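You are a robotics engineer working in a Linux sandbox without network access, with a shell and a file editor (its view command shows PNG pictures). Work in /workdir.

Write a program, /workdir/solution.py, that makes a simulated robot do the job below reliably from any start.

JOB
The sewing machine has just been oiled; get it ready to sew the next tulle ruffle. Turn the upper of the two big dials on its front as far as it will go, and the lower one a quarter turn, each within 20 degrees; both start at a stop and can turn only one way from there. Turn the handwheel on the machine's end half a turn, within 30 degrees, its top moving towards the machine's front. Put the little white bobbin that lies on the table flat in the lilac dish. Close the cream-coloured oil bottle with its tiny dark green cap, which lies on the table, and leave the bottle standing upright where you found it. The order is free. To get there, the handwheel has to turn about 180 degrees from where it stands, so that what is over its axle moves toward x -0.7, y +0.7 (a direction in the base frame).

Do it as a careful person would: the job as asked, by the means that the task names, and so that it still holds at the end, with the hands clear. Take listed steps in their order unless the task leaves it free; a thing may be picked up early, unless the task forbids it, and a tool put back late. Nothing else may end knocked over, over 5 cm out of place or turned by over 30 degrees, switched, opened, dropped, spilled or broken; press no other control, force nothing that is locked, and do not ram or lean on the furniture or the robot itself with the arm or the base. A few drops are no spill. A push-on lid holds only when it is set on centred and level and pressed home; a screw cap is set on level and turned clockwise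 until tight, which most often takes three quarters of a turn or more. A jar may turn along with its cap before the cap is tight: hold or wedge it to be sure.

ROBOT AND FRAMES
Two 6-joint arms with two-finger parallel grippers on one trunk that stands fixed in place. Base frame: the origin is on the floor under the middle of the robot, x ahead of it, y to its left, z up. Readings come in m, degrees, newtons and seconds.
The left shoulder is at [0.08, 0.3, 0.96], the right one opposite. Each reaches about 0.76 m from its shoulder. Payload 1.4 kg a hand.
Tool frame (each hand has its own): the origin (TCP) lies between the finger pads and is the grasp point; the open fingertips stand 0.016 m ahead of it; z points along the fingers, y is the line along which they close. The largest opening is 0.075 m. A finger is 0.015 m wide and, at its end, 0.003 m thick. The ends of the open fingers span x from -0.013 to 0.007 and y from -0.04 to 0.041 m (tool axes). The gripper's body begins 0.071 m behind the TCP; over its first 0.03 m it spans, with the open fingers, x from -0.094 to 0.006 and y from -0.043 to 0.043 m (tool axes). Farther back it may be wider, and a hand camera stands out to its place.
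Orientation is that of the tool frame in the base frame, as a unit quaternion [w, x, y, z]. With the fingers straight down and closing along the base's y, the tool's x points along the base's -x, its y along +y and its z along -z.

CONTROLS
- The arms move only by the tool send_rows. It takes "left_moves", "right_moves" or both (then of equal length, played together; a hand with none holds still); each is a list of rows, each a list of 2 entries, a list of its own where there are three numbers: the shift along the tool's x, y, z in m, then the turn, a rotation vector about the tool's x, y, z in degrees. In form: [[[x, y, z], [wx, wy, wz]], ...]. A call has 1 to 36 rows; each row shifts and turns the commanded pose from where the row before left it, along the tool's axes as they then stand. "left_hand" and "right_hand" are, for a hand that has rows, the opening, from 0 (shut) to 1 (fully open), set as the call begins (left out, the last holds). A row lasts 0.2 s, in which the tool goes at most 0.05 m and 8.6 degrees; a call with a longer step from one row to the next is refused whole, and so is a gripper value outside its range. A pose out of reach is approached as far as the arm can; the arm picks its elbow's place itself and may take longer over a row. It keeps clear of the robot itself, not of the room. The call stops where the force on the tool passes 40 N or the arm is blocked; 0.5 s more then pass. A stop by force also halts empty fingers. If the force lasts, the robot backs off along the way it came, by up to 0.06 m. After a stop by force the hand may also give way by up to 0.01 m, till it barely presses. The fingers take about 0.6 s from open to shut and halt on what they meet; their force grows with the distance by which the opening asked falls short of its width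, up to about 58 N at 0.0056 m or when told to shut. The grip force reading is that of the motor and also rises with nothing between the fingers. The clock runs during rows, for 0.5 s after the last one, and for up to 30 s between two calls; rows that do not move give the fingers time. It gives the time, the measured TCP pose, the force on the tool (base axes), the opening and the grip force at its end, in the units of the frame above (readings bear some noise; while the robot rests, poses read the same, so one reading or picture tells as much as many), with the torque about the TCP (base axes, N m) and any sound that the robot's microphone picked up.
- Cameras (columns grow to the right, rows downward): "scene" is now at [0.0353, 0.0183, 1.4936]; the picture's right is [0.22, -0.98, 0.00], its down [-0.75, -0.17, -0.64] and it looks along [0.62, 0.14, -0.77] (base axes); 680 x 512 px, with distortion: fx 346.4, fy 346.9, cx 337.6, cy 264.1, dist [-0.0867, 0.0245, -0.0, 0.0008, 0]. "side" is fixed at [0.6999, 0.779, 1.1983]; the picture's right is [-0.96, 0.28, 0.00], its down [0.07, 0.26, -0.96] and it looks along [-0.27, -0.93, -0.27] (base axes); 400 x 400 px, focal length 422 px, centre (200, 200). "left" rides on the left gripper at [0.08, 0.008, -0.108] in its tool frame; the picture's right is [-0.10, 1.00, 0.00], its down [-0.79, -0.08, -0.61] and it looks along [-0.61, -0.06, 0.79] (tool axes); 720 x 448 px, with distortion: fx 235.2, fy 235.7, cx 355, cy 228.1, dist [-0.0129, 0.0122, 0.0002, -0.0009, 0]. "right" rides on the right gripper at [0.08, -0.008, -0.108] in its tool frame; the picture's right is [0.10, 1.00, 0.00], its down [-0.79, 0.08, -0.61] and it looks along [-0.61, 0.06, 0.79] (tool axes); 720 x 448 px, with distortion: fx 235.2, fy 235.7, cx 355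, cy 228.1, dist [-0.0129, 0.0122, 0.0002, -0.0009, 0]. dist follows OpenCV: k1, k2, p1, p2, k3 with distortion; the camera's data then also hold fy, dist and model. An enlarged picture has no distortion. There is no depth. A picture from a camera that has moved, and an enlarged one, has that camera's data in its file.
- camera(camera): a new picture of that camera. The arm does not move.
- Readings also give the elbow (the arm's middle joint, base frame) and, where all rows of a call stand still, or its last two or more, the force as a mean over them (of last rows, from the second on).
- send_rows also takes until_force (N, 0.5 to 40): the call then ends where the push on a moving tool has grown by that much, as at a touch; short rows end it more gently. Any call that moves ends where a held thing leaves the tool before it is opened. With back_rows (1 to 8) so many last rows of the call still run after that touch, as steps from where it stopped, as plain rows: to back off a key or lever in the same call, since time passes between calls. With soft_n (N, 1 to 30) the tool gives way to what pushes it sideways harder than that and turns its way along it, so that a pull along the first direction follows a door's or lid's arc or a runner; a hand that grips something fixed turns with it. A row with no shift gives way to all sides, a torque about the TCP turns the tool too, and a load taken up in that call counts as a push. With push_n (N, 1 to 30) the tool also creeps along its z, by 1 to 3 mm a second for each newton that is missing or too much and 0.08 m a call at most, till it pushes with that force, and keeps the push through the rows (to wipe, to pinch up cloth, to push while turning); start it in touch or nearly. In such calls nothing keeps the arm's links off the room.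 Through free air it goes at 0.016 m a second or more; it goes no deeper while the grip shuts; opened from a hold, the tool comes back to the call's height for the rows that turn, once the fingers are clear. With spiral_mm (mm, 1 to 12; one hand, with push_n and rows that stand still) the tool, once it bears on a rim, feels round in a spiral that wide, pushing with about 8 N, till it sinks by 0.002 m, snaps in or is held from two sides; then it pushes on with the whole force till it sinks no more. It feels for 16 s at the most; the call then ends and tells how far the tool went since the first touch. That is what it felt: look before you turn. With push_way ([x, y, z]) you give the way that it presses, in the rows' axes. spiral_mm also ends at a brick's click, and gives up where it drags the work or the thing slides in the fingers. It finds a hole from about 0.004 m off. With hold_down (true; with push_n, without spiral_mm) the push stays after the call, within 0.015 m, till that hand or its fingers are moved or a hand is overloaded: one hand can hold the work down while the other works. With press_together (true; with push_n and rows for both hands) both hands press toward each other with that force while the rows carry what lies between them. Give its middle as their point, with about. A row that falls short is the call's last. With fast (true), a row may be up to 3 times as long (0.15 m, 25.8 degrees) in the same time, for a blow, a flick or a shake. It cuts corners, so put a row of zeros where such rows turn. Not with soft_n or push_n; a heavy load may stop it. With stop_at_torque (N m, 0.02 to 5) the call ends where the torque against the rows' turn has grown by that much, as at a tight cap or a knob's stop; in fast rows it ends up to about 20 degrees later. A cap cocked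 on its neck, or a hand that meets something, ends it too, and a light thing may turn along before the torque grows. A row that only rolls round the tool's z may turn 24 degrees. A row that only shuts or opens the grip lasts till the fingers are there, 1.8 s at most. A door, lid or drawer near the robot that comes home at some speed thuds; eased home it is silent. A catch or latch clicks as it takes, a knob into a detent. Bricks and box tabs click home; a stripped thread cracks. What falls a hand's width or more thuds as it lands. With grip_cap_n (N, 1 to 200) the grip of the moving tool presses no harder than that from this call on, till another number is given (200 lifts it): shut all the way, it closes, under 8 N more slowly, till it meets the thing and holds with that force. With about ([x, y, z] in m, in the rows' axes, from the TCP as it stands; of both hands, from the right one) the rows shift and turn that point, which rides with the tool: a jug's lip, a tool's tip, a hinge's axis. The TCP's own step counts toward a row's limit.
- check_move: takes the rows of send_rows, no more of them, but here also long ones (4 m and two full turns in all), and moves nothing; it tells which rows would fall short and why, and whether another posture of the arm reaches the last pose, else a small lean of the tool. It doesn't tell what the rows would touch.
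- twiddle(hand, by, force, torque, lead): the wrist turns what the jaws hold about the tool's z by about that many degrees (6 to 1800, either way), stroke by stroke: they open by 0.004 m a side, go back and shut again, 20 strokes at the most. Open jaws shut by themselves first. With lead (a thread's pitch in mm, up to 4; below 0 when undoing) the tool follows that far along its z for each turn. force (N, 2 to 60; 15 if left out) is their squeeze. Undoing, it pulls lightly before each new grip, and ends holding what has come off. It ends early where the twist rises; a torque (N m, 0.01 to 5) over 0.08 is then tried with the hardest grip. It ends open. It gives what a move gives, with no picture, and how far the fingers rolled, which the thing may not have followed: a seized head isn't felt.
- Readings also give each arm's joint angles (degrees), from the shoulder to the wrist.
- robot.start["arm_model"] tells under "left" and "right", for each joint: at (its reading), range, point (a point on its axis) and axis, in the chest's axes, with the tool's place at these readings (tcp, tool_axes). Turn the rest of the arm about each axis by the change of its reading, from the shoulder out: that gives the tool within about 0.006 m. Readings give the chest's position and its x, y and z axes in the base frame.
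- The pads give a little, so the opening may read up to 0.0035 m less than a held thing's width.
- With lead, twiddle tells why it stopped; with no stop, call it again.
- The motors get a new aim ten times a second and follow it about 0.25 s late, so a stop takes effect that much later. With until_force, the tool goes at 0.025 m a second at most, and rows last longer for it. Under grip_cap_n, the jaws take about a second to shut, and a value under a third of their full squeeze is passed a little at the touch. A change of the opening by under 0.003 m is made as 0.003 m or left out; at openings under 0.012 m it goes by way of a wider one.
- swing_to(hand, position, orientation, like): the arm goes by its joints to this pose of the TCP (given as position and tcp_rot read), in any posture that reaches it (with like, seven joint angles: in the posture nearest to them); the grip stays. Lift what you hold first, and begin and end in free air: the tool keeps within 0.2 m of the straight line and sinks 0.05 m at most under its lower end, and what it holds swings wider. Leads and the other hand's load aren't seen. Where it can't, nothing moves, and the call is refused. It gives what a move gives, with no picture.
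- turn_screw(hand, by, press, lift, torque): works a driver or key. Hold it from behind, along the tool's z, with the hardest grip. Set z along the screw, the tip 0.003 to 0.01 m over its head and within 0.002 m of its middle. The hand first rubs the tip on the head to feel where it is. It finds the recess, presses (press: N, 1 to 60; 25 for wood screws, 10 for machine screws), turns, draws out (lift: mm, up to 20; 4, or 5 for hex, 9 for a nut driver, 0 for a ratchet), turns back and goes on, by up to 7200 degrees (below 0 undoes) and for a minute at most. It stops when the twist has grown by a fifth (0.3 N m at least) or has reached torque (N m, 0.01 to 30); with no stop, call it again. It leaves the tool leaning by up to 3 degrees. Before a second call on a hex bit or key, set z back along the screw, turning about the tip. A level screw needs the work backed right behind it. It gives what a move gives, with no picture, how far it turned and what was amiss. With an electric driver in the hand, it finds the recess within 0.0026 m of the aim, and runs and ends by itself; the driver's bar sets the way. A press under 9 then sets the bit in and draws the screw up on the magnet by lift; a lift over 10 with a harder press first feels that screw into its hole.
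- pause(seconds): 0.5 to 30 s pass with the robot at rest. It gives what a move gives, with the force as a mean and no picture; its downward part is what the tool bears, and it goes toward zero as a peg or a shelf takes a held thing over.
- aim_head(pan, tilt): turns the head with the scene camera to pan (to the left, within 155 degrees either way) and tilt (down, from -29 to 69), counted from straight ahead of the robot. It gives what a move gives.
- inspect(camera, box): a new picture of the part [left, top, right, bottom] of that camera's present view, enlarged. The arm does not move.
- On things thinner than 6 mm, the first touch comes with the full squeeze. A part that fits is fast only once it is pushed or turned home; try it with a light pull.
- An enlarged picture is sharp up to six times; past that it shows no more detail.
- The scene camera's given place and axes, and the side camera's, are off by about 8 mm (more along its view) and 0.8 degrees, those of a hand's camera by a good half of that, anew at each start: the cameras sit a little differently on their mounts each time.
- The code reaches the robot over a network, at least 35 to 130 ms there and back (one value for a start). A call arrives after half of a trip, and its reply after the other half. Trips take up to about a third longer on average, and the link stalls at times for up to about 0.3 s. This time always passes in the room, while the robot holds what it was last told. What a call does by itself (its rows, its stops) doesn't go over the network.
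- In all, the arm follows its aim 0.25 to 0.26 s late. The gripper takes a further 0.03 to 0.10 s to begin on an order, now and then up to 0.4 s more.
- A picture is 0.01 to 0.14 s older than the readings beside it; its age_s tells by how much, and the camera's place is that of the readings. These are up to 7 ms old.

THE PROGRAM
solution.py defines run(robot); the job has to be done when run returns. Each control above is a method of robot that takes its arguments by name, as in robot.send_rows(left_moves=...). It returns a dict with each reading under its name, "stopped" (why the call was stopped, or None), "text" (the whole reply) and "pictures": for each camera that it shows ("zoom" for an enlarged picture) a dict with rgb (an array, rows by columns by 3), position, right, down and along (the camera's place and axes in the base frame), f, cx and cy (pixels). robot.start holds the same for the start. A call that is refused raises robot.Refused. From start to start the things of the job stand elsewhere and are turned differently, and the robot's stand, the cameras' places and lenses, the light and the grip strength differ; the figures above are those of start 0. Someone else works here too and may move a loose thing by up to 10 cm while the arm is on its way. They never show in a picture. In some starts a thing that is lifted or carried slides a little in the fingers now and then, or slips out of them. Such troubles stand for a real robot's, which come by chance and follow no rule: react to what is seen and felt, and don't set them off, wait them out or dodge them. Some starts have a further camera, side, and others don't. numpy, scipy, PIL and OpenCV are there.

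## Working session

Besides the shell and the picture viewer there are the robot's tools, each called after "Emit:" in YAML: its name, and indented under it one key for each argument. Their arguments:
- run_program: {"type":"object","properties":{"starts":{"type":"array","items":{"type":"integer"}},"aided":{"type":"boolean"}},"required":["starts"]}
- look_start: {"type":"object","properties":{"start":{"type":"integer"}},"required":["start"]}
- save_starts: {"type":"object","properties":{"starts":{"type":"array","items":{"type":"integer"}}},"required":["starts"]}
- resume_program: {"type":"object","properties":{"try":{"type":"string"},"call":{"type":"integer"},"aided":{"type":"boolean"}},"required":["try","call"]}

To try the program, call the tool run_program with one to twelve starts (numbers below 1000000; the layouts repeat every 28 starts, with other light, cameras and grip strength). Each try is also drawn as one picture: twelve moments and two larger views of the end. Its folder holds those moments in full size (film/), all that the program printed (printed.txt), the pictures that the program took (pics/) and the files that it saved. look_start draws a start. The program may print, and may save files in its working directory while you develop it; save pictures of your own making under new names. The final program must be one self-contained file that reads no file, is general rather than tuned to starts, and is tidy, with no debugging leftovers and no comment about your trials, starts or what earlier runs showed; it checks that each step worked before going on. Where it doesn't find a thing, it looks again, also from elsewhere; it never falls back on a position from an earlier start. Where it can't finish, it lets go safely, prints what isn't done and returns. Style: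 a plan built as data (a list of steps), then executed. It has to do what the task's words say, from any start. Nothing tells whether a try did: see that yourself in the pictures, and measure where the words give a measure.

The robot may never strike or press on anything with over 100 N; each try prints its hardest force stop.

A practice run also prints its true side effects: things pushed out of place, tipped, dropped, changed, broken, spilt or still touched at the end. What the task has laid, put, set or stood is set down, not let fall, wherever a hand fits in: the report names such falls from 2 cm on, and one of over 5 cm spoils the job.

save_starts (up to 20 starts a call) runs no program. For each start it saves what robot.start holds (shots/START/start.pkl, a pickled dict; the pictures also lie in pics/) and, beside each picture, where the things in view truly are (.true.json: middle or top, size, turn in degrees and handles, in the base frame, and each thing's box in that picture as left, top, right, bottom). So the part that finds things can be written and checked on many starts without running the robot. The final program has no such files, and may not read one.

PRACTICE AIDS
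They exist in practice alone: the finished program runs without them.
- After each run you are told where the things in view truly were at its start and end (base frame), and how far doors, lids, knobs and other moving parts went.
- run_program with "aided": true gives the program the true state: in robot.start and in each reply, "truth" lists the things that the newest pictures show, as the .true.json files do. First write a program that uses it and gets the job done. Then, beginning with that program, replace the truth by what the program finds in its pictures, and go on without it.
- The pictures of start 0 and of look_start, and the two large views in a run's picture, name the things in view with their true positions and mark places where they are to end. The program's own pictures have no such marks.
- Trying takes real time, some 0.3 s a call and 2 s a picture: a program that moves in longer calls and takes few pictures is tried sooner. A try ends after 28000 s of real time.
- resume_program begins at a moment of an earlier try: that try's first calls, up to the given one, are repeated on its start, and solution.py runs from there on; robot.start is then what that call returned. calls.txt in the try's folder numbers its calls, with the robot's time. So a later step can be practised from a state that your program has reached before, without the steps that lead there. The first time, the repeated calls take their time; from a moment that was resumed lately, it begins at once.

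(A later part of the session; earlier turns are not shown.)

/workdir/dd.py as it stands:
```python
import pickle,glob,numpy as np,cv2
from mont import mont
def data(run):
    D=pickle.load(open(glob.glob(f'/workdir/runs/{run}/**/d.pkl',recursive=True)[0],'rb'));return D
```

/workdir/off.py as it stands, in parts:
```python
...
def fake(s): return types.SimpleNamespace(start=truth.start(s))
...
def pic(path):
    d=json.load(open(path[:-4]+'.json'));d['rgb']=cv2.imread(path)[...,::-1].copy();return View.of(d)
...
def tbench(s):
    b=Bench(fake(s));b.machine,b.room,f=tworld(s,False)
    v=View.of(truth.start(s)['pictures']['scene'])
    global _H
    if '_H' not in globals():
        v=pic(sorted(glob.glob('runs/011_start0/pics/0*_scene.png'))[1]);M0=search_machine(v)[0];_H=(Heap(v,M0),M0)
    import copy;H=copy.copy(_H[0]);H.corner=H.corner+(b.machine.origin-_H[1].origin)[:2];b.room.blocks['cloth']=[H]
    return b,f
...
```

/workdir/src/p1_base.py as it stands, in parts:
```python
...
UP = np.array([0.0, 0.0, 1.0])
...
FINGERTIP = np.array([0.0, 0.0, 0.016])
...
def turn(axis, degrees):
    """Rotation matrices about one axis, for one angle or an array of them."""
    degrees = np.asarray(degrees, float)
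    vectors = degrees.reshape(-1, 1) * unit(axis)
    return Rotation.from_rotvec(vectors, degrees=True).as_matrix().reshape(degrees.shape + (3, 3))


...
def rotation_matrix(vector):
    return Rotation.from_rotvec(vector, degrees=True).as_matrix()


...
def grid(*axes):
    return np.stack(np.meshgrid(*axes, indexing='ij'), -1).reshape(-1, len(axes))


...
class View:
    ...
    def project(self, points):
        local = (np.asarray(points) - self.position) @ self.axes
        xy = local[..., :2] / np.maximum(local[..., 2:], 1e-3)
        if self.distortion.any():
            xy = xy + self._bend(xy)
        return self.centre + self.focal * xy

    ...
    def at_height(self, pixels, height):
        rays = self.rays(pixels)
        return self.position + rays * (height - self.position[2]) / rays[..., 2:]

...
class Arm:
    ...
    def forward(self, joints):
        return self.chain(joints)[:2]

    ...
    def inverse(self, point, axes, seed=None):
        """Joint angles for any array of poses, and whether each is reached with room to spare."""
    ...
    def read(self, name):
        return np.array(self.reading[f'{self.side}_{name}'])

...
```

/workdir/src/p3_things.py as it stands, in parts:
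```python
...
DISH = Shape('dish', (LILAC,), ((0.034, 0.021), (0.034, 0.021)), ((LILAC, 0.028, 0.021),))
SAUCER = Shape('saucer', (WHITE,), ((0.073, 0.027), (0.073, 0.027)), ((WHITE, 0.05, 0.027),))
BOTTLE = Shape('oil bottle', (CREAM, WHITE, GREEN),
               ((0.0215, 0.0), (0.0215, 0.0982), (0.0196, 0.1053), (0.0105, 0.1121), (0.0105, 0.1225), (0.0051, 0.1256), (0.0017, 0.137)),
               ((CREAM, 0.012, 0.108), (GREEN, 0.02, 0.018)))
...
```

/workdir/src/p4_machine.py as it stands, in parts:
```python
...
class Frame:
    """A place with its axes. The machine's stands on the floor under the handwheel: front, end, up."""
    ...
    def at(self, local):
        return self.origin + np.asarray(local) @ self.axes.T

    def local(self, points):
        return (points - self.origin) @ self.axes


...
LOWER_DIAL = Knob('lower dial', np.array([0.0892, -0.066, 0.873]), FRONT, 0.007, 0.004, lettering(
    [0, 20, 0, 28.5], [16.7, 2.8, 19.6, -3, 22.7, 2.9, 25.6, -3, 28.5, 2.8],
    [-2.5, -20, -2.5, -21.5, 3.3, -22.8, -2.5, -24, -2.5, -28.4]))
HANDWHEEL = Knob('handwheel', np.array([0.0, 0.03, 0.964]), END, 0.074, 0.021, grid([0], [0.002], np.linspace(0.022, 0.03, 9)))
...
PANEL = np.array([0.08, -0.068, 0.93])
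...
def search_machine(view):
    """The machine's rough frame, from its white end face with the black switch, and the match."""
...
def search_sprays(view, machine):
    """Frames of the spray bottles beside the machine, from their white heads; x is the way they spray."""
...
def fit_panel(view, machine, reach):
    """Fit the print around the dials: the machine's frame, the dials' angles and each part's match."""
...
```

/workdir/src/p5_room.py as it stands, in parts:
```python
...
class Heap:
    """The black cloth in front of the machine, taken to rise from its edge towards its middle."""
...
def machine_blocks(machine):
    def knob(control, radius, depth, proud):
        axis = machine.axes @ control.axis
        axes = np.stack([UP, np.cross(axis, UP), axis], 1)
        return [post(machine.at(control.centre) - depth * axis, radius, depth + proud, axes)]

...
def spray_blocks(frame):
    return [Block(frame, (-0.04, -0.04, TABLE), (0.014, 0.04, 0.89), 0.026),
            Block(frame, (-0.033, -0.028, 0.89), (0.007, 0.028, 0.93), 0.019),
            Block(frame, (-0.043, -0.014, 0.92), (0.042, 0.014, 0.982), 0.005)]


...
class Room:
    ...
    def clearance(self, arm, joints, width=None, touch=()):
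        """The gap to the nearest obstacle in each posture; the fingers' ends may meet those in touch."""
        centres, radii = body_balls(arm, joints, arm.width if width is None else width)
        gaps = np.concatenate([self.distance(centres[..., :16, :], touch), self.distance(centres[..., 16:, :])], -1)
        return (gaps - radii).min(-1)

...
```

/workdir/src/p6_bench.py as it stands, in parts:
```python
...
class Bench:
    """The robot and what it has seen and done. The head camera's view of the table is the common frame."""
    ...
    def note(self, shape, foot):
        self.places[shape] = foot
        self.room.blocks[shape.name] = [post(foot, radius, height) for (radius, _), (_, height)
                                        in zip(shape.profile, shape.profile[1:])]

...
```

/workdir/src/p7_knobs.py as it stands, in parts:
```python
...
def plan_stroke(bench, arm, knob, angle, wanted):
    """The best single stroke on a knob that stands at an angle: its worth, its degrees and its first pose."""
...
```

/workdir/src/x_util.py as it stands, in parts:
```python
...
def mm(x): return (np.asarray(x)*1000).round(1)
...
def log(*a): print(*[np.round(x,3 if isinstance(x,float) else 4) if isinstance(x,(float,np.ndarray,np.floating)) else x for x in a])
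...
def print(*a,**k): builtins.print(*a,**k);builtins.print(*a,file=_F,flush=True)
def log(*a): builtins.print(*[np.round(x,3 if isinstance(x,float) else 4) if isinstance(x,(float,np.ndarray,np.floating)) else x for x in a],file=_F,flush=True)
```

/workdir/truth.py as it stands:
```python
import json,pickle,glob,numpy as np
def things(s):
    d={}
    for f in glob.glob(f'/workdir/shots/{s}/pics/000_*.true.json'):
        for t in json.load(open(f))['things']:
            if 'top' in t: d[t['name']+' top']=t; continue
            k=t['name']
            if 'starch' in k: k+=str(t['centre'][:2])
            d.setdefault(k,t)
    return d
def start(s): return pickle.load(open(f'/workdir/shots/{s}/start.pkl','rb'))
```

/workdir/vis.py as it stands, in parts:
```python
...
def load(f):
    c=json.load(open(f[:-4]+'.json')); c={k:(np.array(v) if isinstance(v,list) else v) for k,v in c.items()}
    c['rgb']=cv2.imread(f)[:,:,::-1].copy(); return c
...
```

```bash
cd /workdir; cat src/p4_machine.py; cat off.py
```

```text
# ---------------------------------------------------------------- the sewing machine

@dataclass
class Frame:
    """A place with its axes. The machine's stands on the floor under the handwheel: front, end, up."""
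    origin: np.ndarray
    axes: np.ndarray

    def at(self, local):
        return self.origin + np.asarray(local) @ self.axes.T

    def local(self, points):
        return (points - self.origin) @ self.axes


def lettering(*strokes):
    """Points along pen strokes on the machine's front, given as sideways and upward mm in turn."""
    points = []
    for stroke in strokes:
        corners = np.reshape(stroke, (-1, 2))
        lengths = np.r_[0, np.cumsum(np.linalg.norm(np.diff(corners, axis=0), axis=1))]
        marks = np.linspace(0, lengths[-1], int(lengths[-1]) + 2)
        points.append(np.stack([0 * marks] + [np.interp(marks, lengths, column) for column in corners.T], -1))
    return np.vstack(points) / 1000


@dataclass(eq=False)
class Knob:
    """A turning control in the machine's frame, with the ink on its face at angle zero.

    The fingers take it across a width, that deep behind its face: by its rib if the width is small, else by its rim.
    """
    name: str
    centre: np.ndarray
    axis: np.ndarray
    width: float
    depth: float
    ink: np.ndarray

    @property
    def ribbed(self):
        return self.width < 0.01

    @property
    def opening(self):
        return 0.02 if self.ribbed else FULL_OPENING

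    def marks(self, angle):
        return self.centre + self.ink @ np.swapaxes(turn(self.axis, angle), -1, -2)


FRONT, END = np.eye(3)[:2]
UPPER_DIAL = Knob('upper dial', np.array([0.0867, -0.069, 0.971]), FRONT, 0.058, 0.012, lettering(
    [-1.9, 21.4, 0.5, 22.8, 0.5, 16.6], [-2, 16.6, 2.6, 16.6],
    [17.2, 12.4, 18.5, 12.7, 19.7, 11.8, 20.1, 10.4, 19.4, 9.3, 18, 9.3, 15.5, 10.2, 13.4, 10.3, 15.3, 6.4],
    [15.8, -6.7, 14.5, -7.1, 13.8, -8.6, 14, -10.2, 15.2, -10.7, 16.7, -10.2, 17.2, -11.7, 18.5, -12.2,
     19.8, -11.2, 20.1, -9.8, 19.4, -8.9],
    [-2.5, -17.8, 2.7, -17.8, -0.8, -22.7, -1.1, -16.1]))
LOWER_DIAL = Knob('lower dial', np.array([0.0892, -0.066, 0.873]), FRONT, 0.007, 0.004, lettering(
    [0, 20, 0, 28.5], [16.7, 2.8, 19.6, -3, 22.7, 2.9, 25.6, -3, 28.5, 2.8],
    [-2.5, -20, -2.5, -21.5, 3.3, -22.8, -2.5, -24, -2.5, -28.4]))
HANDWHEEL = Knob('handwheel', np.array([0.0, 0.03, 0.964]), END, 0.074, 0.021, grid([0], [0.002], np.linspace(0.022, 0.03, 9)))
DIALS = UPPER_DIAL, LOWER_DIAL
WHEEL_RIM = Shape('handwheel', (WHITE,), ((0.0361, -0.029), (0.037, -0.0124), (0.0321, -0.0049), (0.0151, -0.0011)), ())
LABELS = np.vstack([
    [0.0671, -0.069, 1.005] + lettering(
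        [-7.6, 8.3, -7.6, 5.3, -5.6, 5.3], [-2.4, 8.2, -4.5, 8.2, -4.5, 5.3, -2.3, 5.3],
        [-1.2, 5.2, -1.2, 8.2, 1.2, 5.2, 1.2, 8.2], [5, 8, 2.7, 7.8, 2.7, 5.7, 5.2, 5.5], [6.2, 8.2, 8.8, 8.2],
        [7.5, 8.2, 7.5, 5.2], [9.9, 8.3, 9.9, 5.2], [12.3, 8.3, 12.3, 5.2], [1.3, 3.2, 3.6, 3.2, 2.4, 1.2]),
    [0.0671, -0.066, 0.92] + lettering(
        [-4.2, 6.6, -6.6, 6.5, -4.1, 4.2, -6.7, 3.8], [-3.1, 6.8, -0.2, 6.8], [-1.7, 6.8, -1.7, 3.4],
        [0.9, 7, 0.9, 3.4], [2, 6.8, 4.9, 6.8], [3.5, 6.8, 3.5, 3.4], [8.8, 6.4, 6, 6.4, 6, 4, 8.8, 4],
        [10.2, 7, 10.2, 3.4], [13, 7, 13, 3.4], [2, 1.8, 4.4, 1.8, 3.2, -0.3])])
PANEL = np.array([0.08, -0.068, 0.93])
SWITCH = np.array([0.044, 0.005, 0.861])
FRONT_HEADING = 135.0


def match_patches(view, patches, origins, axes):
    """How well all patches of a model, each a colour with points, match at each of some origins."""
    scores = np.ones(len(origins))
    for likeness, points in patches:
        alive = scores > 0.02
        scores[alive] *= view.sample(likeness, origins[alive, None] + points @ axes.T).mean(1)
    return scores


def search_machine(view):
    """The machine's rough frame, from its white end face with the black switch, and the match."""
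    black, white = BLACK.likeness(view), WHITE.likeness(view)
    patches = [(black, SWITCH + grid([-0.003, 0.003], [0], [-0.008, 0.008])),
               (white, SWITCH + grid([-0.018, 0.018], [-0.004], [-0.025, 0.0, 0.025])),
               (white, grid([-0.04, 0.0, 0.04], [0.0], [0.835, 0.9, 1.0])),
               (white, grid([0.067], [-0.02, -0.1, -0.2, -0.3], [0.985])),
               (WOOD.likeness(view), grid([0.02, 0.04], [0.02, 0.035], [TABLE]))]
    switches = view.at_height(np.argwhere(black * blur(white, 0.015 / view.pixel_size(WORKSPACE)) > 0.2)[:, ::-1], SWITCH[2])
    switches = switches[np.linalg.norm(switches[:, :2], axis=1) < 1.1]
    best, frame = 0.0, None
    for heading in FRONT_HEADING + np.arange(-12, 13, 4):
        axes = turn(UP, heading)
        scores = match_patches(view, patches, switches - axes @ SWITCH, axes) * (1 - abs(heading - FRONT_HEADING) / 100)
        if len(scores) and scores.max() > best:
            best, frame = scores.max(), Frame(switches[scores.argmax()] - axes @ SWITCH, axes)
    return frame, best


def search_sprays(view, machine):
    """Frames of the spray bottles beside the machine, from their white heads; x is the way they spray."""
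    white = blur(WHITE.likeness(view), 0.002 / view.pixel_size(WORKSPACE))
    patches = [(white, grid([-0.03, -0.01, 0.01, 0.02], [0], [0.965, 0.983])),
               (white, grid([0.035], [0], [0.967, 0.98])), (white, grid([-0.036], [0], [0.95, 0.965])),
               (white, grid([-0.013], [0], [0.94, 0.92, 0.9, 0.88])),
               (1 - white, grid([-0.05], [0], [0.95, 0.965, 0.98])), (1 - white, grid([0.047], [0], [0.965, 0.98])),
               (1 - white, grid([-0.036], [0], [0.997])), (1 - white, grid([-0.04], [0], [0.93])),
               (1 - white / 2, grid([-0.025, 0.0, 0.025], [0], [0.997])),
               (1 - white, grid([0.04, 0.05], [0], [0.94, 0.95]))]
    origins = machine.at(grid(np.arange(-0.25, 0.3, 0.002), np.arange(0.06, 0.45, 0.002), [0.0]))
    headings = np.arange(0, 360, 10)
    scores = np.array([match_patches(view, patches, origins, turn(UP, heading)) for heading in headings])
    found = []
    while scores.max() > 0.45:
        k, best = np.unravel_index(scores.argmax(), scores.shape)
        found.append(Frame(origins[best], turn(UP, headings[k])))
        scores[:, np.linalg.norm(origins - origins[best], axis=1) < 0.055] = 0
    return found


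def inkiness(view, near):
    """For each pixel, how much darker it is than the light ground around it, if it is part of a thin line."""
    pixel = 1000 * view.pixel_size(near)
    red = blur(view.rgb[..., 0], max(0.6, 0.15 / pixel))
    brush = cv2.getStructuringElement(cv2.MORPH_ELLIPSE, (int(3.5 / pixel) | 1,) * 2)
    paper = cv2.morphologyEx(red, cv2.MORPH_CLOSE, brush)
    return (1 - red / (paper + 1)) * (paper > 0.3 * np.percentile(red, 90))


def read_knob(view, machine, knob, slack=0.0005):
    """A knob's angle from the ink on it, and by what share that beats any quite different angle."""
    centre, angles = machine.at(knob.centre), np.arange(360.0)
    ink = blur(np.clip(inkiness(view, centre) - 0.06, 0, 0.25), slack / view.pixel_size(centre))
    matches = view.sample(ink, machine.at(knob.marks(angles))).mean(1)
    angle = angles[matches.argmax()]
    return angle, 1 - (matches[np.abs(wrap(angles - angle)) > 25].max() + 0.002) / (matches.max() + 0.002)


def fit_panel(view, machine, reach):
    """Fit the print around the dials: the machine's frame, the dials' angles and each part's match."""
    middle = machine.at(PANEL)
    pixel, ink = 1000 * view.pixel_size(middle), inkiness(view, middle)
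    ink = ink > np.clip(0.45 * np.percentile(ink, 99.7), 0.15, 0.25)
    outside, inside = (ndimage.distance_transform_edt(mask) * pixel for mask in (~ink, ink))
    distance = blur(outside + np.maximum(0.4 - inside, 0), 0.25 / pixel)
    nearness = np.exp(-outside ** 2 / 4.5)
    steps, angles = np.arange(-reach, reach + 1e-6, 0.0015), np.arange(0, 360, 8)
    shifts = grid(steps, steps, [-0.6 * reach, 0, 0.6 * reach]) @ view.towards(middle)

    def inked(local):
        return view.sample(nearness, machine.at(local) + shifts.reshape(-1, *[1] * (local.ndim - 1), 3)).mean(-1)

    scores = inked(LABELS[::3]) - 0.5 * inked(LABELS[::3] + 0.009 * UP)
    best = np.argsort(-scores)[:300]
    shifts, scores, turns = shifts[best], scores[best], []
    for dial in DIALS:
        matches = inked(dial.marks(angles)[:, ::2])
        scores += matches.max(1) - np.median(matches, 1)
        turns.append(angles[matches.argmax(1)])

    def frame(x):
        axes = rotation_matrix(x[3:6]) @ machine.axes
        return Frame(middle + x[:3] / 1000 - axes @ PANEL, axes)

    def misses(x):
        parts = [LABELS] + [dial.marks(angle) for dial, angle in zip(DIALS, x[6:])]
        return [view.sample(distance, frame(x).at(part), 5.0) for part in parts]

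    x = np.r_[1000 * shifts[scores.argmax()], 0, 0, 0, np.array(turns)[:, scores.argmax()]]
    for slack in (1.5, 0.6, 0.6):
        x = minimise(lambda x: np.r_[np.concatenate(misses(x)), x[:3] / 15, x[3:6] / 4], x, slack)
        x[6:] = [read_knob(view, frame(x), dial, slack / 1000)[0] for dial in DIALS]
    return frame(x), x[6:], np.array([np.mean(part < 1.0) for part in misses(x)])
import glob
DEBUG=[]
for f in sorted(glob.glob('/workdir/src/p[1-9]*.py'))+['/workdir/src/x_util.py']: exec(compile(open(f).read(),f,'exec'))
from dd import *
import truth,time,types,json
def V(D,k): return View(**{a:b for a,b in D[k]['view'].items() if a in View.__dataclass_fields__})
def fake(s): return types.SimpleNamespace(start=truth.start(s))
RUNS=[('011_start%d'%s,s) for s in(0,6,14,22,34,27)]
def pic(path):
    d=json.load(open(path[:-4]+'.json'));d['rgb']=cv2.imread(path)[...,::-1].copy();return View.of(d)
def draw(v,pts,col=(255,0,0),im=None,k=1):
    im=cv2.resize(v.rgb,None,fx=k,fy=k,interpolation=cv2.INTER_CUBIC) if im is None else im
    for u in (v.project(pts).reshape(-1,2)+.5)*k-.5: cv2.circle(im,(int(round(u[0])),int(round(u[1]))),1,col,-1)
    return im
def crop(v,im,p,span,k=1,size=260):
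    u=(v.project(p)+.5)*k-.5;h=span/2/v.pixel_size(p)*k
    M=np.array([[size/2/h,0,size/2-u[0]*size/2/h],[0,size/2/h,size/2-u[1]*size/2/h]]);return cv2.warpAffine(im,M,(size,size),flags=cv2.INTER_CUBIC)
def tworld(s,cloth=True):
    T=truth.things(s);M=Frame(np.array(T['handwheel']['pivot'])*[1,1,0],turn(UP,135));room=Room();B=room.blocks;B.update(machine_blocks(M))
    B['sprays']=spray_blocks(Frame(M.at([-.069,.168,0]),turn(UP,87)))+spray_blocks(Frame(M.at([-.013,.228,0]),turn(UP,83)))
    f=lambda n:np.array(T[n]['centre'])*[1,1,0]+[0,0,.75]
    B['saucer']=[post(M.at([.12,.078,.75]),.074,.028)];B['dish']=[post(f('lilac dish'),.034,.021)];B['oil bottle']=[post(f('machine oil bottle'),.022,.112),post(f('machine oil bottle'),.011,.137)]
    if cloth: B['cloth']=[post(M.at([.3,-.17,.75]),.16,.035),post(M.at([.3,-.19,.75]),.09,.1)]
    return M,room,f
def tbench(s):
    b=Bench(fake(s));b.machine,b.room,f=tworld(s,False)
    v=View.of(truth.start(s)['pictures']['scene'])
    global _H
    if '_H' not in globals():
        v=pic(sorted(glob.glob('runs/011_start0/pics/0*_scene.png'))[1]);M0=search_machine(v)[0];_H=(Heap(v,M0),M0)
    import copy;H=copy.copy(_H[0]);H.corner=H.corner+(b.machine.origin-_H[1].origin)[:2];b.room.blocks['cloth']=[H]
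    return b,f
def D(run): return pickle.load(open(f'/workdir/runs/{run}/data.pkl','rb'))
```

```bash
cd /workdir; cat > t40.py <<'E'
exec(open('off.py').read())
import sys
run=sys.argv[1];s=int(sys.argv[2])
L=pickle.load(open(f'runs/{run}/log.pkl','rb'));b=Bench(fake(s));A=dict(left=b.arms[0],right=b.arms[1])
for i,(side,a0,m0,aims,m1,F) in enumerate(L):
    if int(sys.argv[3])<=i<=int(sys.argv[4]):
        a=A[side];p,R=a.forward(m1);pa,Ra=a.forward(aims[-1])
        print(i,side,len(aims),'p',p.round(3),'lag',mm((pa-p)@R),'m',m1.round(0),'aim-m',(aims[-1]-m1).round(1),'F',F)
E
python t40.py 024_start59 3 28 62; grep -n "" runs/024_start59/calls.txt | sed -n '60,75p' | cut -c1-200
```

```text
28 left 5 p [0.28  0.565 1.084] lag [ 4.2  1.9 -1.8] m [-51. -39. 151. -23.  88.  -0.] aim-m [-0.2 -0.3  0.4  0.6  0.3  0.1] F [1.5 1.3 0.5]
29 left 20 p [0.727 0.155 0.936] lag [ 5.9 -2.   4.5] m [  4.  60.  55.  -4.  49. -12.] aim-m [ 0.2  1.2 -1.   0.4 -0.3 -0.3] F [-7.8  0.4 -0.1]
30 left 5 p [0.728 0.155 0.935] lag [ 5.3 -2.1  3.3] m [  4.  60.  54.  -4.  49. -12.] aim-m [ 0.2  0.8 -0.6  0.4 -0.4 -0.3] F [-7.7  1.3  0. ]
31 left 5 p [0.716 0.135 0.879] lag [-10.6  -1.9  -1. ] m [  9.  58.  76. -30.  68.  -6.] aim-m [ 0.3 -1.1  0.3 -0.2  0.3  0.2] F [ 9.4 -2.  -2. ]
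32 left 3 p [0.724 0.127 0.883] lag [2.1 0.2 3.4] m [ 13.  58.  76. -32.  80.  -6.] aim-m [ 0.1  1.  -1.  -0.2  0.3 -0. ] F [-5.9  2.2  1.2]
33 left 3 p [0.731 0.128 0.883] lag [2.9 0.5 1.8] m [ 12.  59.  74. -32.  80.  -6.] aim-m [ 0.   0.7 -0.3 -0.6  0.3 -0.1] F [-4.8  1.   0.6]
34 left 3 p [0.729 0.128 0.881] lag [-6.3  0.5 -1.1] m [ 12.  59.  74. -32.  80.  -6.] aim-m [-0.1 -0.7  0.2 -0.1 -0.4  0. ] F [ 3.5 -0.8 -1.2]
35 left 3 p [0.729 0.126 0.881] lag [-7.3 -0.8 -1.2] m [ 13.  59.  74. -32.  80.  -6.] aim-m [ 0.1 -0.8  0.3 -0.2 -0.2 -0.1] F [ 4.8 -1.7 -1.6]
36 left 3 p [0.729 0.128 0.881] lag [-8.4  1.2 -1.5] m [ 12.  59.  74. -32.  80.  -6.] aim-m [-0.  -0.9  0.3 -0.2  0.1 -0.1] F [ 1.9 -1.  -1.9]
37 left 3 p [0.729 0.126 0.881] lag [-10.3   0.4  -1.4] m [ 12.  59.  74. -32.  80.  -6.] aim-m [ 0.  -1.   0.3 -0.3 -0.1 -0.1] F [ 0.2  0.2 -2.5]
38 left 3 p [0.73  0.129 0.882] lag [-11.2   1.2  -1.5] m [ 12.  59.  74. -32.  80.  -6.] aim-m [-0.  -1.   0.3 -0.4  0.   0. ] F [ 9.9 -2.9 -2.7]
39 left 3 p [0.729 0.126 0.882] lag [-11.4   0.   -1.2] m [ 12.  59.  74. -32.  79.  -6.] aim-m [ 0.1 -1.   0.3 -0.4 -0.   0. ] F [ 5.1 -0.8 -2.5]
40 left 14 p [0.745 0.119 0.883] lag [7.4 1.2 7.7] m [ 10.  65.  59. -20.  67.  -5.] aim-m [ 0.5  2.2 -1.5 -1.7  1.6 -0.2] F [-16.3   5.1   5.3]
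41 left 5 p [0.749 0.122 0.885] lag [ 9.7 -2.7  6. ] m [ 10.  65.  59. -20.  68.  -6.] aim-m [ 0.5  1.7 -0.7 -1.3  0.9 -0.1] F [-9.1  4.1  4.2]
42 left 11 p [0.752 0.127 0.887] lag [0.1 4.1 7.4] m [ 6. 79. 27.  7. 57. 14.] aim-m [ 0.5  1.6 -1.3 -1.8  2.3  0.3] F [-10.1   2.7   2. ]
43 left 5 p [0.75  0.128 0.887] lag [-0.6  3.5  9. ] m [ 6. 79. 27.  7. 56. 14.] aim-m [ 0.7  1.7 -1.5 -2.2  2.9  0.4] F [-2.1  0.2  0.1]
44 left 11 p [0.717 0.151 0.89 ] lag [-9.5 -4.  -3.7] m [ 4. 63. 57. -6. 54. 13.] aim-m [-0.1 -1.2  0.8 -1.  -0.3 -0. ] F [ 9.4 -0.9 -1.4]
45 left 5 p [0.717 0.151 0.89 ] lag [-9.5 -4.1 -3.6] m [ 4. 63. 57. -6. 54. 13.] aim-m [-0.1 -1.2  0.8 -1.  -0.3 -0. ] F [ 8.1 -0.7 -0.7]
46 left 7 p [0.716 0.134 0.878] lag [ 9.1  1.  -0.7] m [  7.  63.  79. -51.  66.  25.] aim-m [ 0.3  0.7  0.4 -0.6  0.4  0.4] F [-1.6  0.1  2.9]
47 left 3 p [0.726 0.127 0.876] lag [ 3.1 -0.5  2.2] m [  9.  65.  77. -51.  74.  25.] aim-m [ 0.3  0.8 -0.8 -0.2  0.4  0. ] F [-4.5  2.2  1.9]
48 left 3 p [0.729 0.127 0.879] lag [6.8 0.5 1.8] m [  9.  65.  76. -51.  75.  25.] aim-m [ 0.4  0.9 -0.7  0.3  0.6 -0. ] F [-5.7  2.6  1.6]
49 left 3 p [0.729 0.126 0.876] lag [6.3 0.4 1.6] m [  9.  65.  76. -51.  75.  25.] aim-m [ 0.4  0.7 -0.7  0.6  0.6 -0. ] F [-5.4  1.4  2.5]
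50 left 12 p [0.742 0.118 0.879] lag [5.  5.9 7.2] m [  7.  70.  63. -43.  63.  25.] aim-m [ 0.9  1.6 -1.8  0.5  4.2 -0.4] F [-22.6   6.6   6.8]
51 left 5 p [0.745 0.123 0.876] lag [ 4.9 -0.4  8. ] m [  7.  71.  63. -42.  63.  25.] aim-m [ 1.3  1.2 -1.2 -0.2  3.8 -0.5] F [-16.9   5.5   4.3]
52 left 5 p [0.744 0.124 0.877] lag [ 5.5 -0.1  9.2] m [  7.  71.  63. -42.  63.  26.] aim-m [ 1.5  1.2 -1.3 -0.1  4.5 -0.7] F [-1.4  0.7  0.5]
53 left 7 p [0.71  0.143 0.871] lag [-10.6  -3.7  -0.6] m [  5.  64.  79. -50.  61.  25.] aim-m [-0.2 -1.   0.3 -0.6 -0.4  0. ] F [11.9 -1.3 -4.8]
54 left 21 p [0.281 0.563 1.083] lag [ 3.3  1.9 -1.2] m [-51. -39. 152. -23.  89.   0.] aim-m [-0.2 -0.2  0.1  0.9  0.1 -0.2] F [3.6 0.8 1.6]
55 left 5 p [0.28  0.563 1.081] lag [ 1.6  1.3 -0.8] m [-51. -39. 152. -23.  89.   0.] aim-m [-0.1 -0.1  0.1  0.4  0.2 -0.1] F [ 1.9  1.1 -0.1]
56 left 20 p [0.728 0.156 0.937] lag [ 6.7 -3.2  4.6] m [  4.  60.  54.  -4.  49. -12.] aim-m [ 0.3  0.9 -0.4  0.1 -0.2 -0.4] F [-7.4  0.9  0.3]
57 left 5 p [0.729 0.155 0.935] lag [ 5.5 -3.4  3.2] m [  4.  61.  53.  -4.  49. -12.] aim-m [ 0.3  0.4  0.3 -0.3 -0.2 -0.1] F [-6.9  1.1  1. ]
58 left 7 p [0.716 0.134 0.881] lag [11.6  2.  -0.7] m [  7.  63.  79. -51.  66.  25.] aim-m [ 0.3  1.   0.3 -0.5  0.5  0.4] F [0.9 0.  0.9]
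59 left 3 p [0.725 0.127 0.872] lag [4.4 0.1 2.6] m [  9.  65.  77. -51.  74.  25.] aim-m [ 0.3  0.9 -1.   0.1  0.4  0.2] F [-5.4  1.8  2.1]
60 left 3 p [0.73  0.126 0.879] lag [6.7 0.9 1.4] m [  9.  65.  76. -51.  75.  24.] aim-m [ 0.3  0.9 -0.6  0.1  0.3  0.2] F [-5.4  0.7  2.1]
61 left 3 p [0.728 0.127 0.875] lag [10.9  3.6 -1.4] m [  9.  65.  76. -51.  74.  25.] aim-m [ 0.1  0.9  0.1  0.2 -0.   0.1] F [1.9 0.  0.6]
62 left 3 p [0.728 0.126 0.875] lag [5.9 1.9 0.9] m [  9.  65.  76. -51.  74.  25.] aim-m [ 0.2  0.8 -0.5  0.1  0.3  0. ] F [-4.7  0.3  2.3]
60:60 117.4 s send_rows
61:61 118.6 s send_rows
62:62 119.7 s send_rows
63:63 123.1 s send_rows
64:64 125.3 s send_rows
65:65 128.5 s send_rows
66:66 131.1 s send_rows
67:67 133.9 s send_rows
68:68 137.1 s send_rows
69:69 139.1 s send_rows
70:70 140.3 s send_rows
71:71 141.5 s send_rows
72:72 142.7 s send_rows
73:73 145.7 s send_rows
74:74 147.8 s send_rows
75:75 150.3 s send_rows
```

View /workdir/runs/024_start59/film.png

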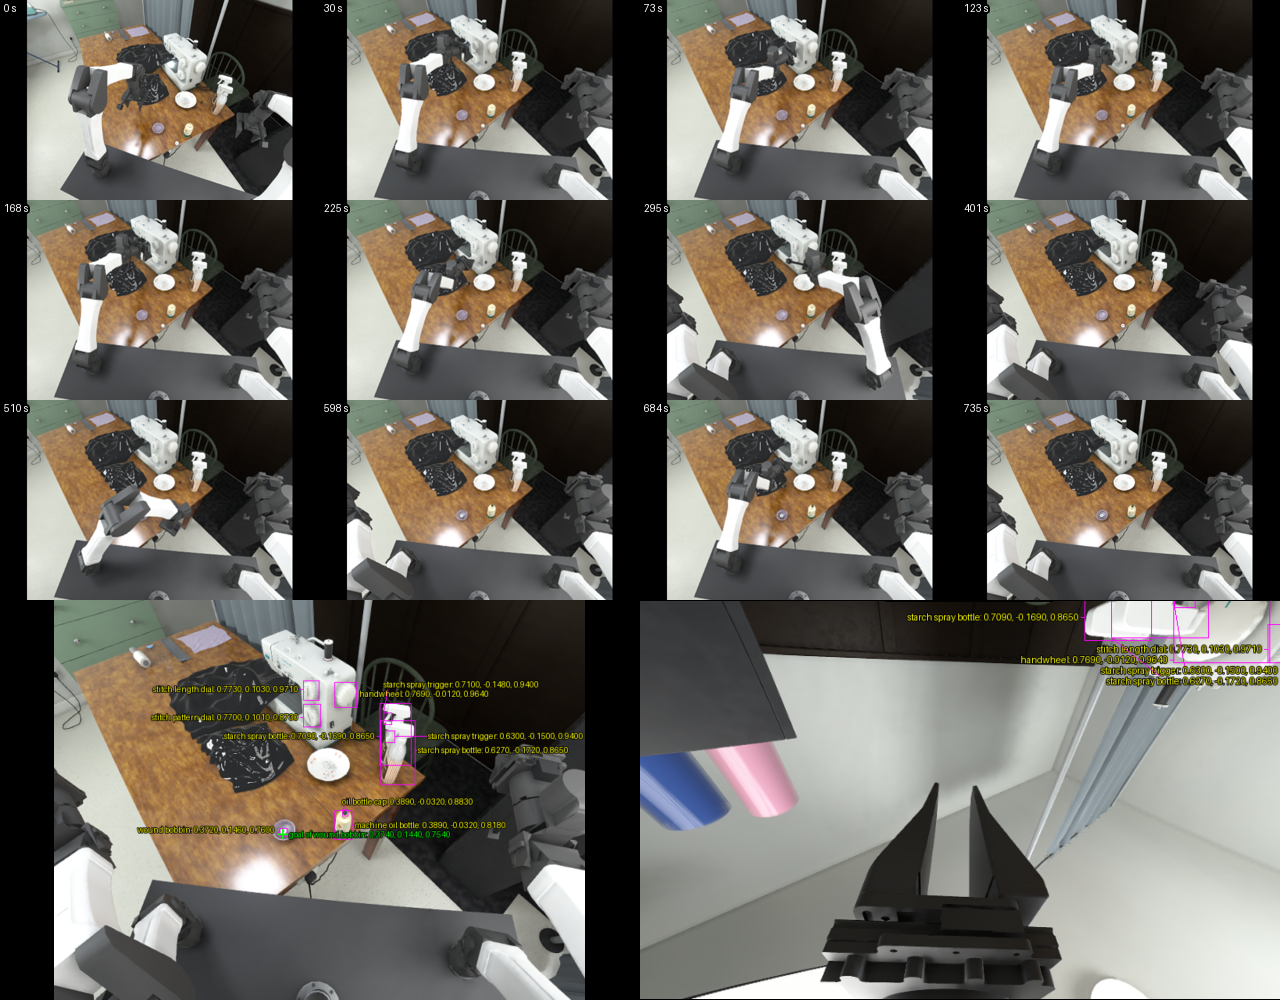

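```bash
cd /workdir; ls runs/024_start59/pics | head -40 | tr '\n' ' '; python - <<'E'
import cv2,glob,json,numpy as np
fs=sorted(glob.glob('/workdir/runs/024_start59/pics/*zoom*.png'))
out=[]
for f in fs[:40]:
    d=json.load(open(f[:-4]+'.json'));p=np.array(d['position'])
    if 0.55<p[0]<0.75 and p[1]>0.1: out.append(f)
print(out)
ims=[cv2.imread(f) for f in out[3:7:2]]
cv2.imwrite('/tmp/m.png',np.hstack([cv2.resize(i,None,fx=640/i.shape[0],fy=640/i.shape[0]) for i in ims]))
E
```

```text
000_left.json 000_left.png 000_right.json 000_right.png 000_scene.json 000_scene.png 000_side.json 000_side.png 005_zoom.json 005_zoom.png 010_zoom.json 010_zoom.png 012_scene.json 012_scene.png 013_zoom.json 013_zoom.png 014_zoom.json 014_zoom.png 015_zoom.json 015_zoom.png 016_scene.json 016_scene.png 017_zoom.json 017_zoom.png 018_zoom.json 018_zoom.png 019_zoom.json 019_zoom.png 023_left.json 023_left.png 026_zoom.json 026_zoom.png 027_zoom.json 027_zoom.png 058_zoom.json 058_zoom.png 059_zoom.json 059_zoom.png 060_scene.json 060_scene.png ['/workdir/runs/024_start59/pics/026_zoom.png', '/workdir/runs/024_start59/pics/027_zoom.png', '/workdir/runs/024_start59/pics/064_zoom.png', '/workdir/runs/024_start59/pics/065_zoom.png', '/workdir/runs/024_start59/pics/104_zoom.png', '/workdir/runs/024_start59/pics/105_zoom.png', '/workdir/runs/024_start59/pics/129_zoom.png', '/workdir/runs/024_start59/pics/130_zoom.png', '/workdir/runs/024_start59/pics/147_zoom.png', '/workdir/runs/024_start59/pics/148_zoom.png', '/workdir/runs/024_start59/pics/170_zoom.png']
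```

View /tmp/m.png

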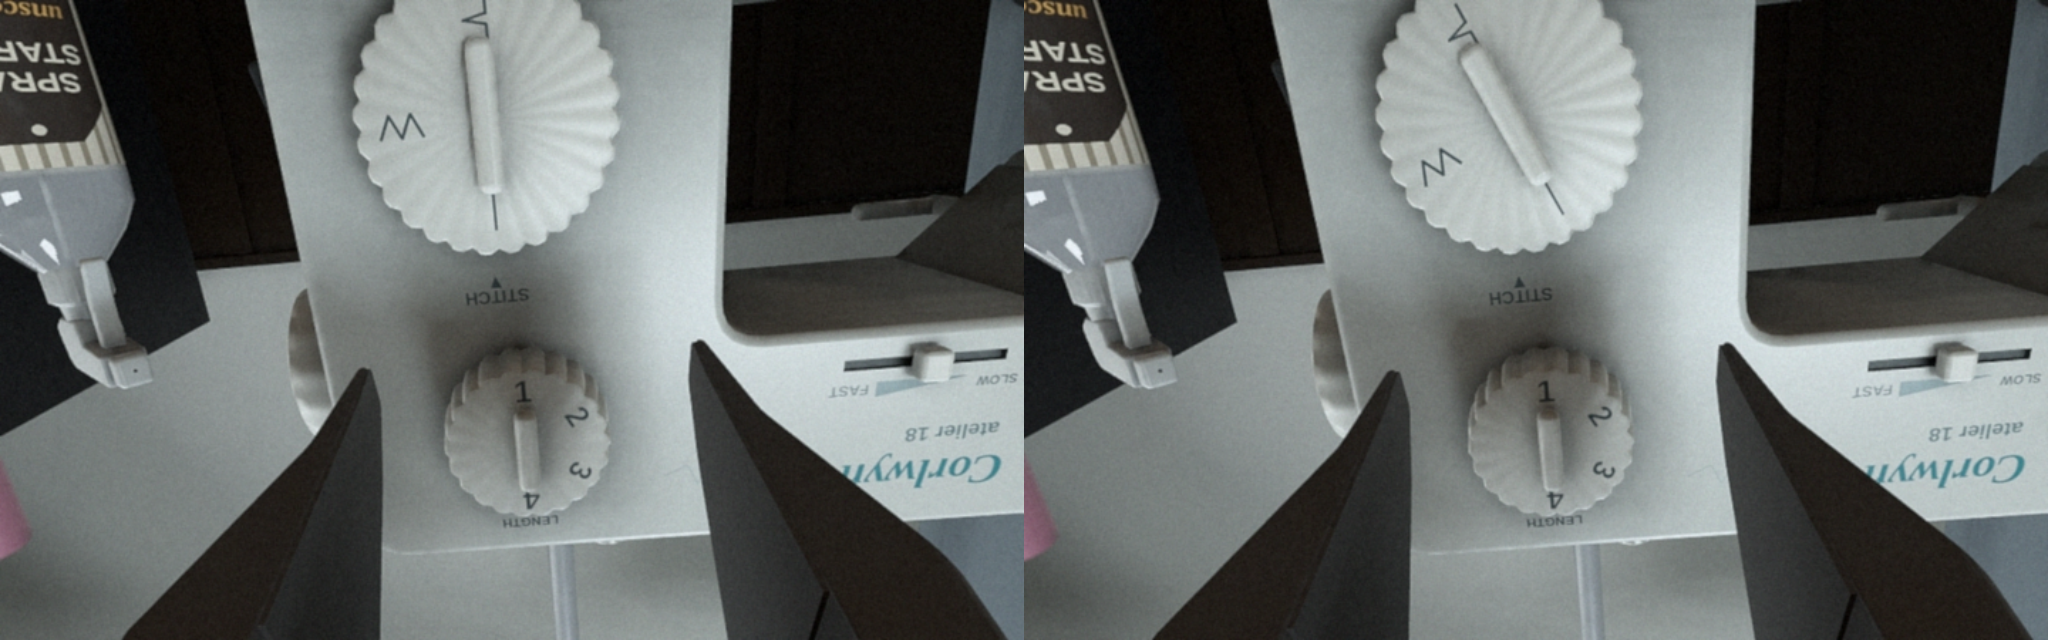

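```bash
cd /workdir; cat > t41.py <<'E'
exec(open('off.py').read())
b,f=tbench(3);arm=b.arms[0];knob=LOWER_DIAL
print(arm.limits.T, arm.pivots.round(3), arm.tcp)
axis, centre = b.machine.axes @ knob.axis, b.machine.at(knob.centre)
across=np.cross(UP,axis);square = np.stack([np.cross(axis, across), across, -axis], 1)
for flip in(0,180):
  for lx in (0,7,-7):
    print('flip',flip,'lx',lx,' cols y-lean',np.arange(-40,41,10))
    for ang in range(0,91,15):
        leans=grid([lx],np.arange(-40,41,10),[0]);R=turn(axis,ang+flip)@square@rotation_matrix(leans)
        p=centre-R@FINGERTIP;j,ok=arm.inverse(p,R);g=b.room.clearance(arm,j,.02,(knob.name,'machine'));e=np.linalg.norm(arm.forward(j)[0]-p,axis=1)
        print('%3d'%ang,' '.join('   --   ' if ee>.001 else '%3d/%3d%s'%(jj[2],gg*1000,'*' if o and gg>.007 else ' ') for jj,gg,o,ee in zip(j,g,ok,e)))
E
python t41.py
```

```text
[[-148.  -88.    2.  -88.    2. -118.]
 [ 173.  118.  175.   88.  178.  118.]] [[0.06  0.3   0.919]
 [0.08  0.3   0.96 ]
 [0.198 0.299 1.196]
 [0.44  0.298 1.125]
 [0.48  0.298 1.051]
 [0.44  0.298 1.016]] [0.3964 0.3    0.8849]
flip 0 lx 0  cols y-lean [-40 -30 -20 -10   0  10  20  30  40]
  0    --       --       --       --       --       --       --       --       --   
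 15    --       --       --       --       --       --       --       --       --   
 30    --       --       --       --       --       --       --       --       --   
 45    --       --       --       --       --       --       --       --       --   
 60    --       --       --       --       --     61/ 12   56/ -1   47/ -6   21/-21 
 75    --       --     43/ 30*  56/ 40*  63/ 38*  66/ 26*  65/ 22*  59/ 19*  49/ 14*
 90    --       --     41/ 24*  56/ 43*  65/ 51*  69/ 49*  69/ 43*  66/ 34*  59/ 26*
flip 0 lx 7  cols y-lean [-40 -30 -20 -10   0  10  20  30  40]
  0    --       --       --       --       --       --       --       --       --   
 15    --       --       --       --       --       --       --       --       --   
 30    --       --       --       --       --       --       --       --       --   
 45    --       --       --       --       --       --       --       --       --   
 60    --       --       --       --       --       --     63/  7   55/  1   40/ -2 
 75    --       --       --     59/ 48*  67/ 48*  69/ 37*  69/ 32*  64/ 28*  55/ 18*
 90    --       --     43/ 47*  58/ 49*  66/ 49*  70/ 48*  71/ 43*  67/ 39*  60/ 32*
flip 0 lx -7  cols y-lean [-40 -30 -20 -10   0  10  20  30  40]
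  0    --       --       --       --       --       --       --       --       --   
 15    --       --       --       --       --       --       --       --       --   
 30    --       --       --       --       --       --       --       --       --   
 45    --       --       --       --       --       --       --       --       --   
 60    --       --       --     46/ 10   51/ 12   50/  3   45/-12   30/-29     --   
 75    --       --     31/  4   48/ 15*  56/ 21*  59/ 15*  57/ 12*  51/  7*  38/  0 
 90    --       --     26/ -1   50/ 21*  60/ 33*  64/ 37*  65/ 37*  62/ 29*  54/ 21*
flip 180 lx 0  cols y-lean [-40 -30 -20 -10   0  10  20  30  40]
  0    --       --     35/-26   50/-35   53/-23   47/ -6   26/ 15     --       --   
 15    --       --     41/-24   49/-29   48/-18   36/ -2     --       --       --   
 30    --     37/-26   46/-13   48/-10   42/ -1   13/ 11     --       --       --   
 45  40/-29   49/-31   51/ -7   47/ 16*  35/ 20*    --       --       --       --   
 60  55/ -9   57/ -4   54/  2   47/ 22*  28/ 40     --       --       --       --   
 75  64/ 26*  63/ 29*  57/ 33*  46/ 33*  13/ 29     --       --       --       --   
 90  69/ 43*  66/ 43*  59/ 43*  46/ 30*    --       --       --       --       --   
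flip 180 lx 7  cols y-lean [-40 -30 -20 -10   0  10  20  30  40]
  0    --       --       --     36/-36   42/-24   33/ -7     --       --       --   
 15    --       --       --     31/-34   33/-24     --       --       --       --   
 30    --       --     18/-20   28/-23   18/-16     --       --       --       --   
 45    --     28/-27   33/ -9   28/  2     --       --       --       --       --   
 60  42/-19   45/-15   42/ -8   31/  7*    --       --       --       --       --   
 75  56/ 14*  55/ 14*  49/ 15*  34/  8*    --       --       --       --       --   
 90  65/ 33*  62/ 31*  54/ 27*  39/  7*    --       --       --       --       --   
flip 180 lx -7  cols y-lean [-40 -30 -20 -10   0  10  20  30  40]
  0    --     13/-41   48/-26   58/-33   61/-20   56/ -1   42/ 23*    --       --   
 15    --     40/-35   53/-20   58/-21   57/ -7   47/ 11*    --       --       --   
 30  37/-29   51/-19   57/ -6   58/  3   52/ 15*  35/ 27*    --       --       --   
 45  53/-32   59/-23   60/ -9   56/ 17*  46/ 34*    --       --       --       --   
 60  63/  0   65/  6   62/ 15*  54/ 31*  39/ 43*    --       --       --       --   
 75  69/ 37*  67/ 41*  62/ 46*  52/ 48*  30/ 46*    --       --       --       --   
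 90  71/ 41*  68/ 45*  61/ 49*  49/ 50*  13/ 41     --       --       --       --   
```

```bash
cd /workdir; cat >> off.py <<'E'
def rbench(run,s):
    """bench rebuilt from a run's first head pictures"""
    b=Bench(fake(s%28));P=sorted(glob.glob(f'runs/{run}/pics/*.png'));k=[i for i,p in enumerate(P) if p.endswith('_scene.png') and '000_' not in p]
    b.wide=pic(P[k[0]]);rough,_=search_machine(b.wide);view=pic(P[k[0]+1]);fitted,_,m=fit_panel(view,rough,.012)
    axes = turn(UP, np.degrees(np.arctan2(fitted.axes[1, 0], fitted.axes[0, 0])))
    b.machine = Frame(view.at_height(view.project(fitted.at(PANEL)), PANEL[2]) - axes @ PANEL, axes)
    b.reference=pic(P[k[0]+2]);b.room.blocks.update(machine_blocks(b.machine), cloth=[Heap(b.wide, b.machine)])
    b.sprays=search_sprays(pic(P[k[1]]),b.machine);b.room.blocks['sprays']=[x for fr in b.sprays for x in spray_blocks(fr)]
    for l in open(f'runs/{run}/log.txt').read().split('\n')[:8]:
        for S in SAUCER,DISH,BOTTLE:
            if l.startswith('spot '+S.name): b.note(S,np.array(l.split('[')[1].split(']')[0].split(),float))
    return b
E
cat > t42.py <<'E'
exec(open('off.py').read())
for run,s in(('023_start0',0),('024_start56',56),('024_start58',58),('024_start59',59)):
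    b=rbench(run,s);print(run,b.machine.origin,np.degrees(np.arctan2(*b.machine.axes[1::-1,0])).round(1),[(b.machine.local(f.origin)[:2].round(3),np.degrees(np.arctan2(*f.axes[1::-1,0])).round()) for f in b.sprays])
    pickle.dump((b.machine.origin,b.machine.axes,[(f.origin,f.axes) for f in b.sprays]),open(f'/tmp/b{s}.pkl','wb'))
    for arm in b.arms:
        w,d,p,R=plan_stroke(b,arm,HANDWHEEL,0,180);print(' ',arm.side,w,d,p,R[:,2],R[:,0])
        if w:
            j,ok=arm.inverse(p - np.array([[0.07], [0.09], [0.05]]) * R[:, 2] + 0.025 * b.machine.axes[:, 0], R);print('   view',ok,b.room.clearance(arm,j,.075))
E
python t42.py
```

```text
023_start0 [ 0.7912 -0.0109  0.    ] 134.1 [(array([-0.072,  0.176]), np.float64(80.0)), (array([-0.01 ,  0.238]), np.float64(90.0))]
  left 0.0 -5 [ 0.7761 -0.0256  0.9715] [ 0.2456  0.2381 -0.9397] [0.6747 0.654  0.342 ]
  right 127.0 35 [ 0.7695 -0.0255  0.9662] [ 0.9555  0.1149 -0.2717] [-0.0217  0.9459  0.3237]
   view [ True False  True] [0.0253 0.0321 0.024 ]
024_start56 [0.8063 0.0094 0.    ] 135.7 [(array([-0.072,  0.176]), np.float64(90.0)), (array([-0.01,  0.24]), np.float64(90.0))]
  left 0.0 -5 [ 0.7916 -0.0057  0.9715] [ 0.2389  0.2448 -0.9397] [0.6563 0.6726 0.342 ]
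  right 0.0 -5 [ 0.7916 -0.0057  0.9715] [ 0.2389  0.2448 -0.9397] [0.6563 0.6726 0.342 ]
024_start58 [0.7845 0.0019 0.    ] 135.5 [(array([-0.072,  0.17 ]), np.float64(90.0)), (array([-0.012,  0.232]), np.float64(90.0))]
  left 107.5 20 [ 0.7629 -0.0114  0.9651] [ 0.9886 -0.0708 -0.133 ] [-0.0859 -0.99   -0.1116]
   view [ True  True  True] [0.0526 0.0715 0.0344]
  right 127.5 40 [ 0.7631 -0.0116  0.9661] [ 0.9639 -0.0465 -0.262 ] [0.1066 0.9697 0.2198]
   view [ True  True  True] [0.0505 0.0625 0.032 ]
024_start59 [ 0.7891 -0.0072  0.    ] 134.4 [(array([-0.07,  0.17]), np.float64(90.0)), (array([-0.01 ,  0.228]), np.float64(80.0))]
  left 0.0 -5 [ 0.774  -0.0219  0.9715] [ 0.2442  0.2394 -0.9397] [0.671  0.6578 0.342 ]
  right 127.5 40 [ 0.7674 -0.0203  0.9661] [ 0.9629 -0.0641 -0.262 ] [0.1242 0.9676 0.2198]
   view [ True  True  True] [0.0505 0.0613 0.032 ]
```

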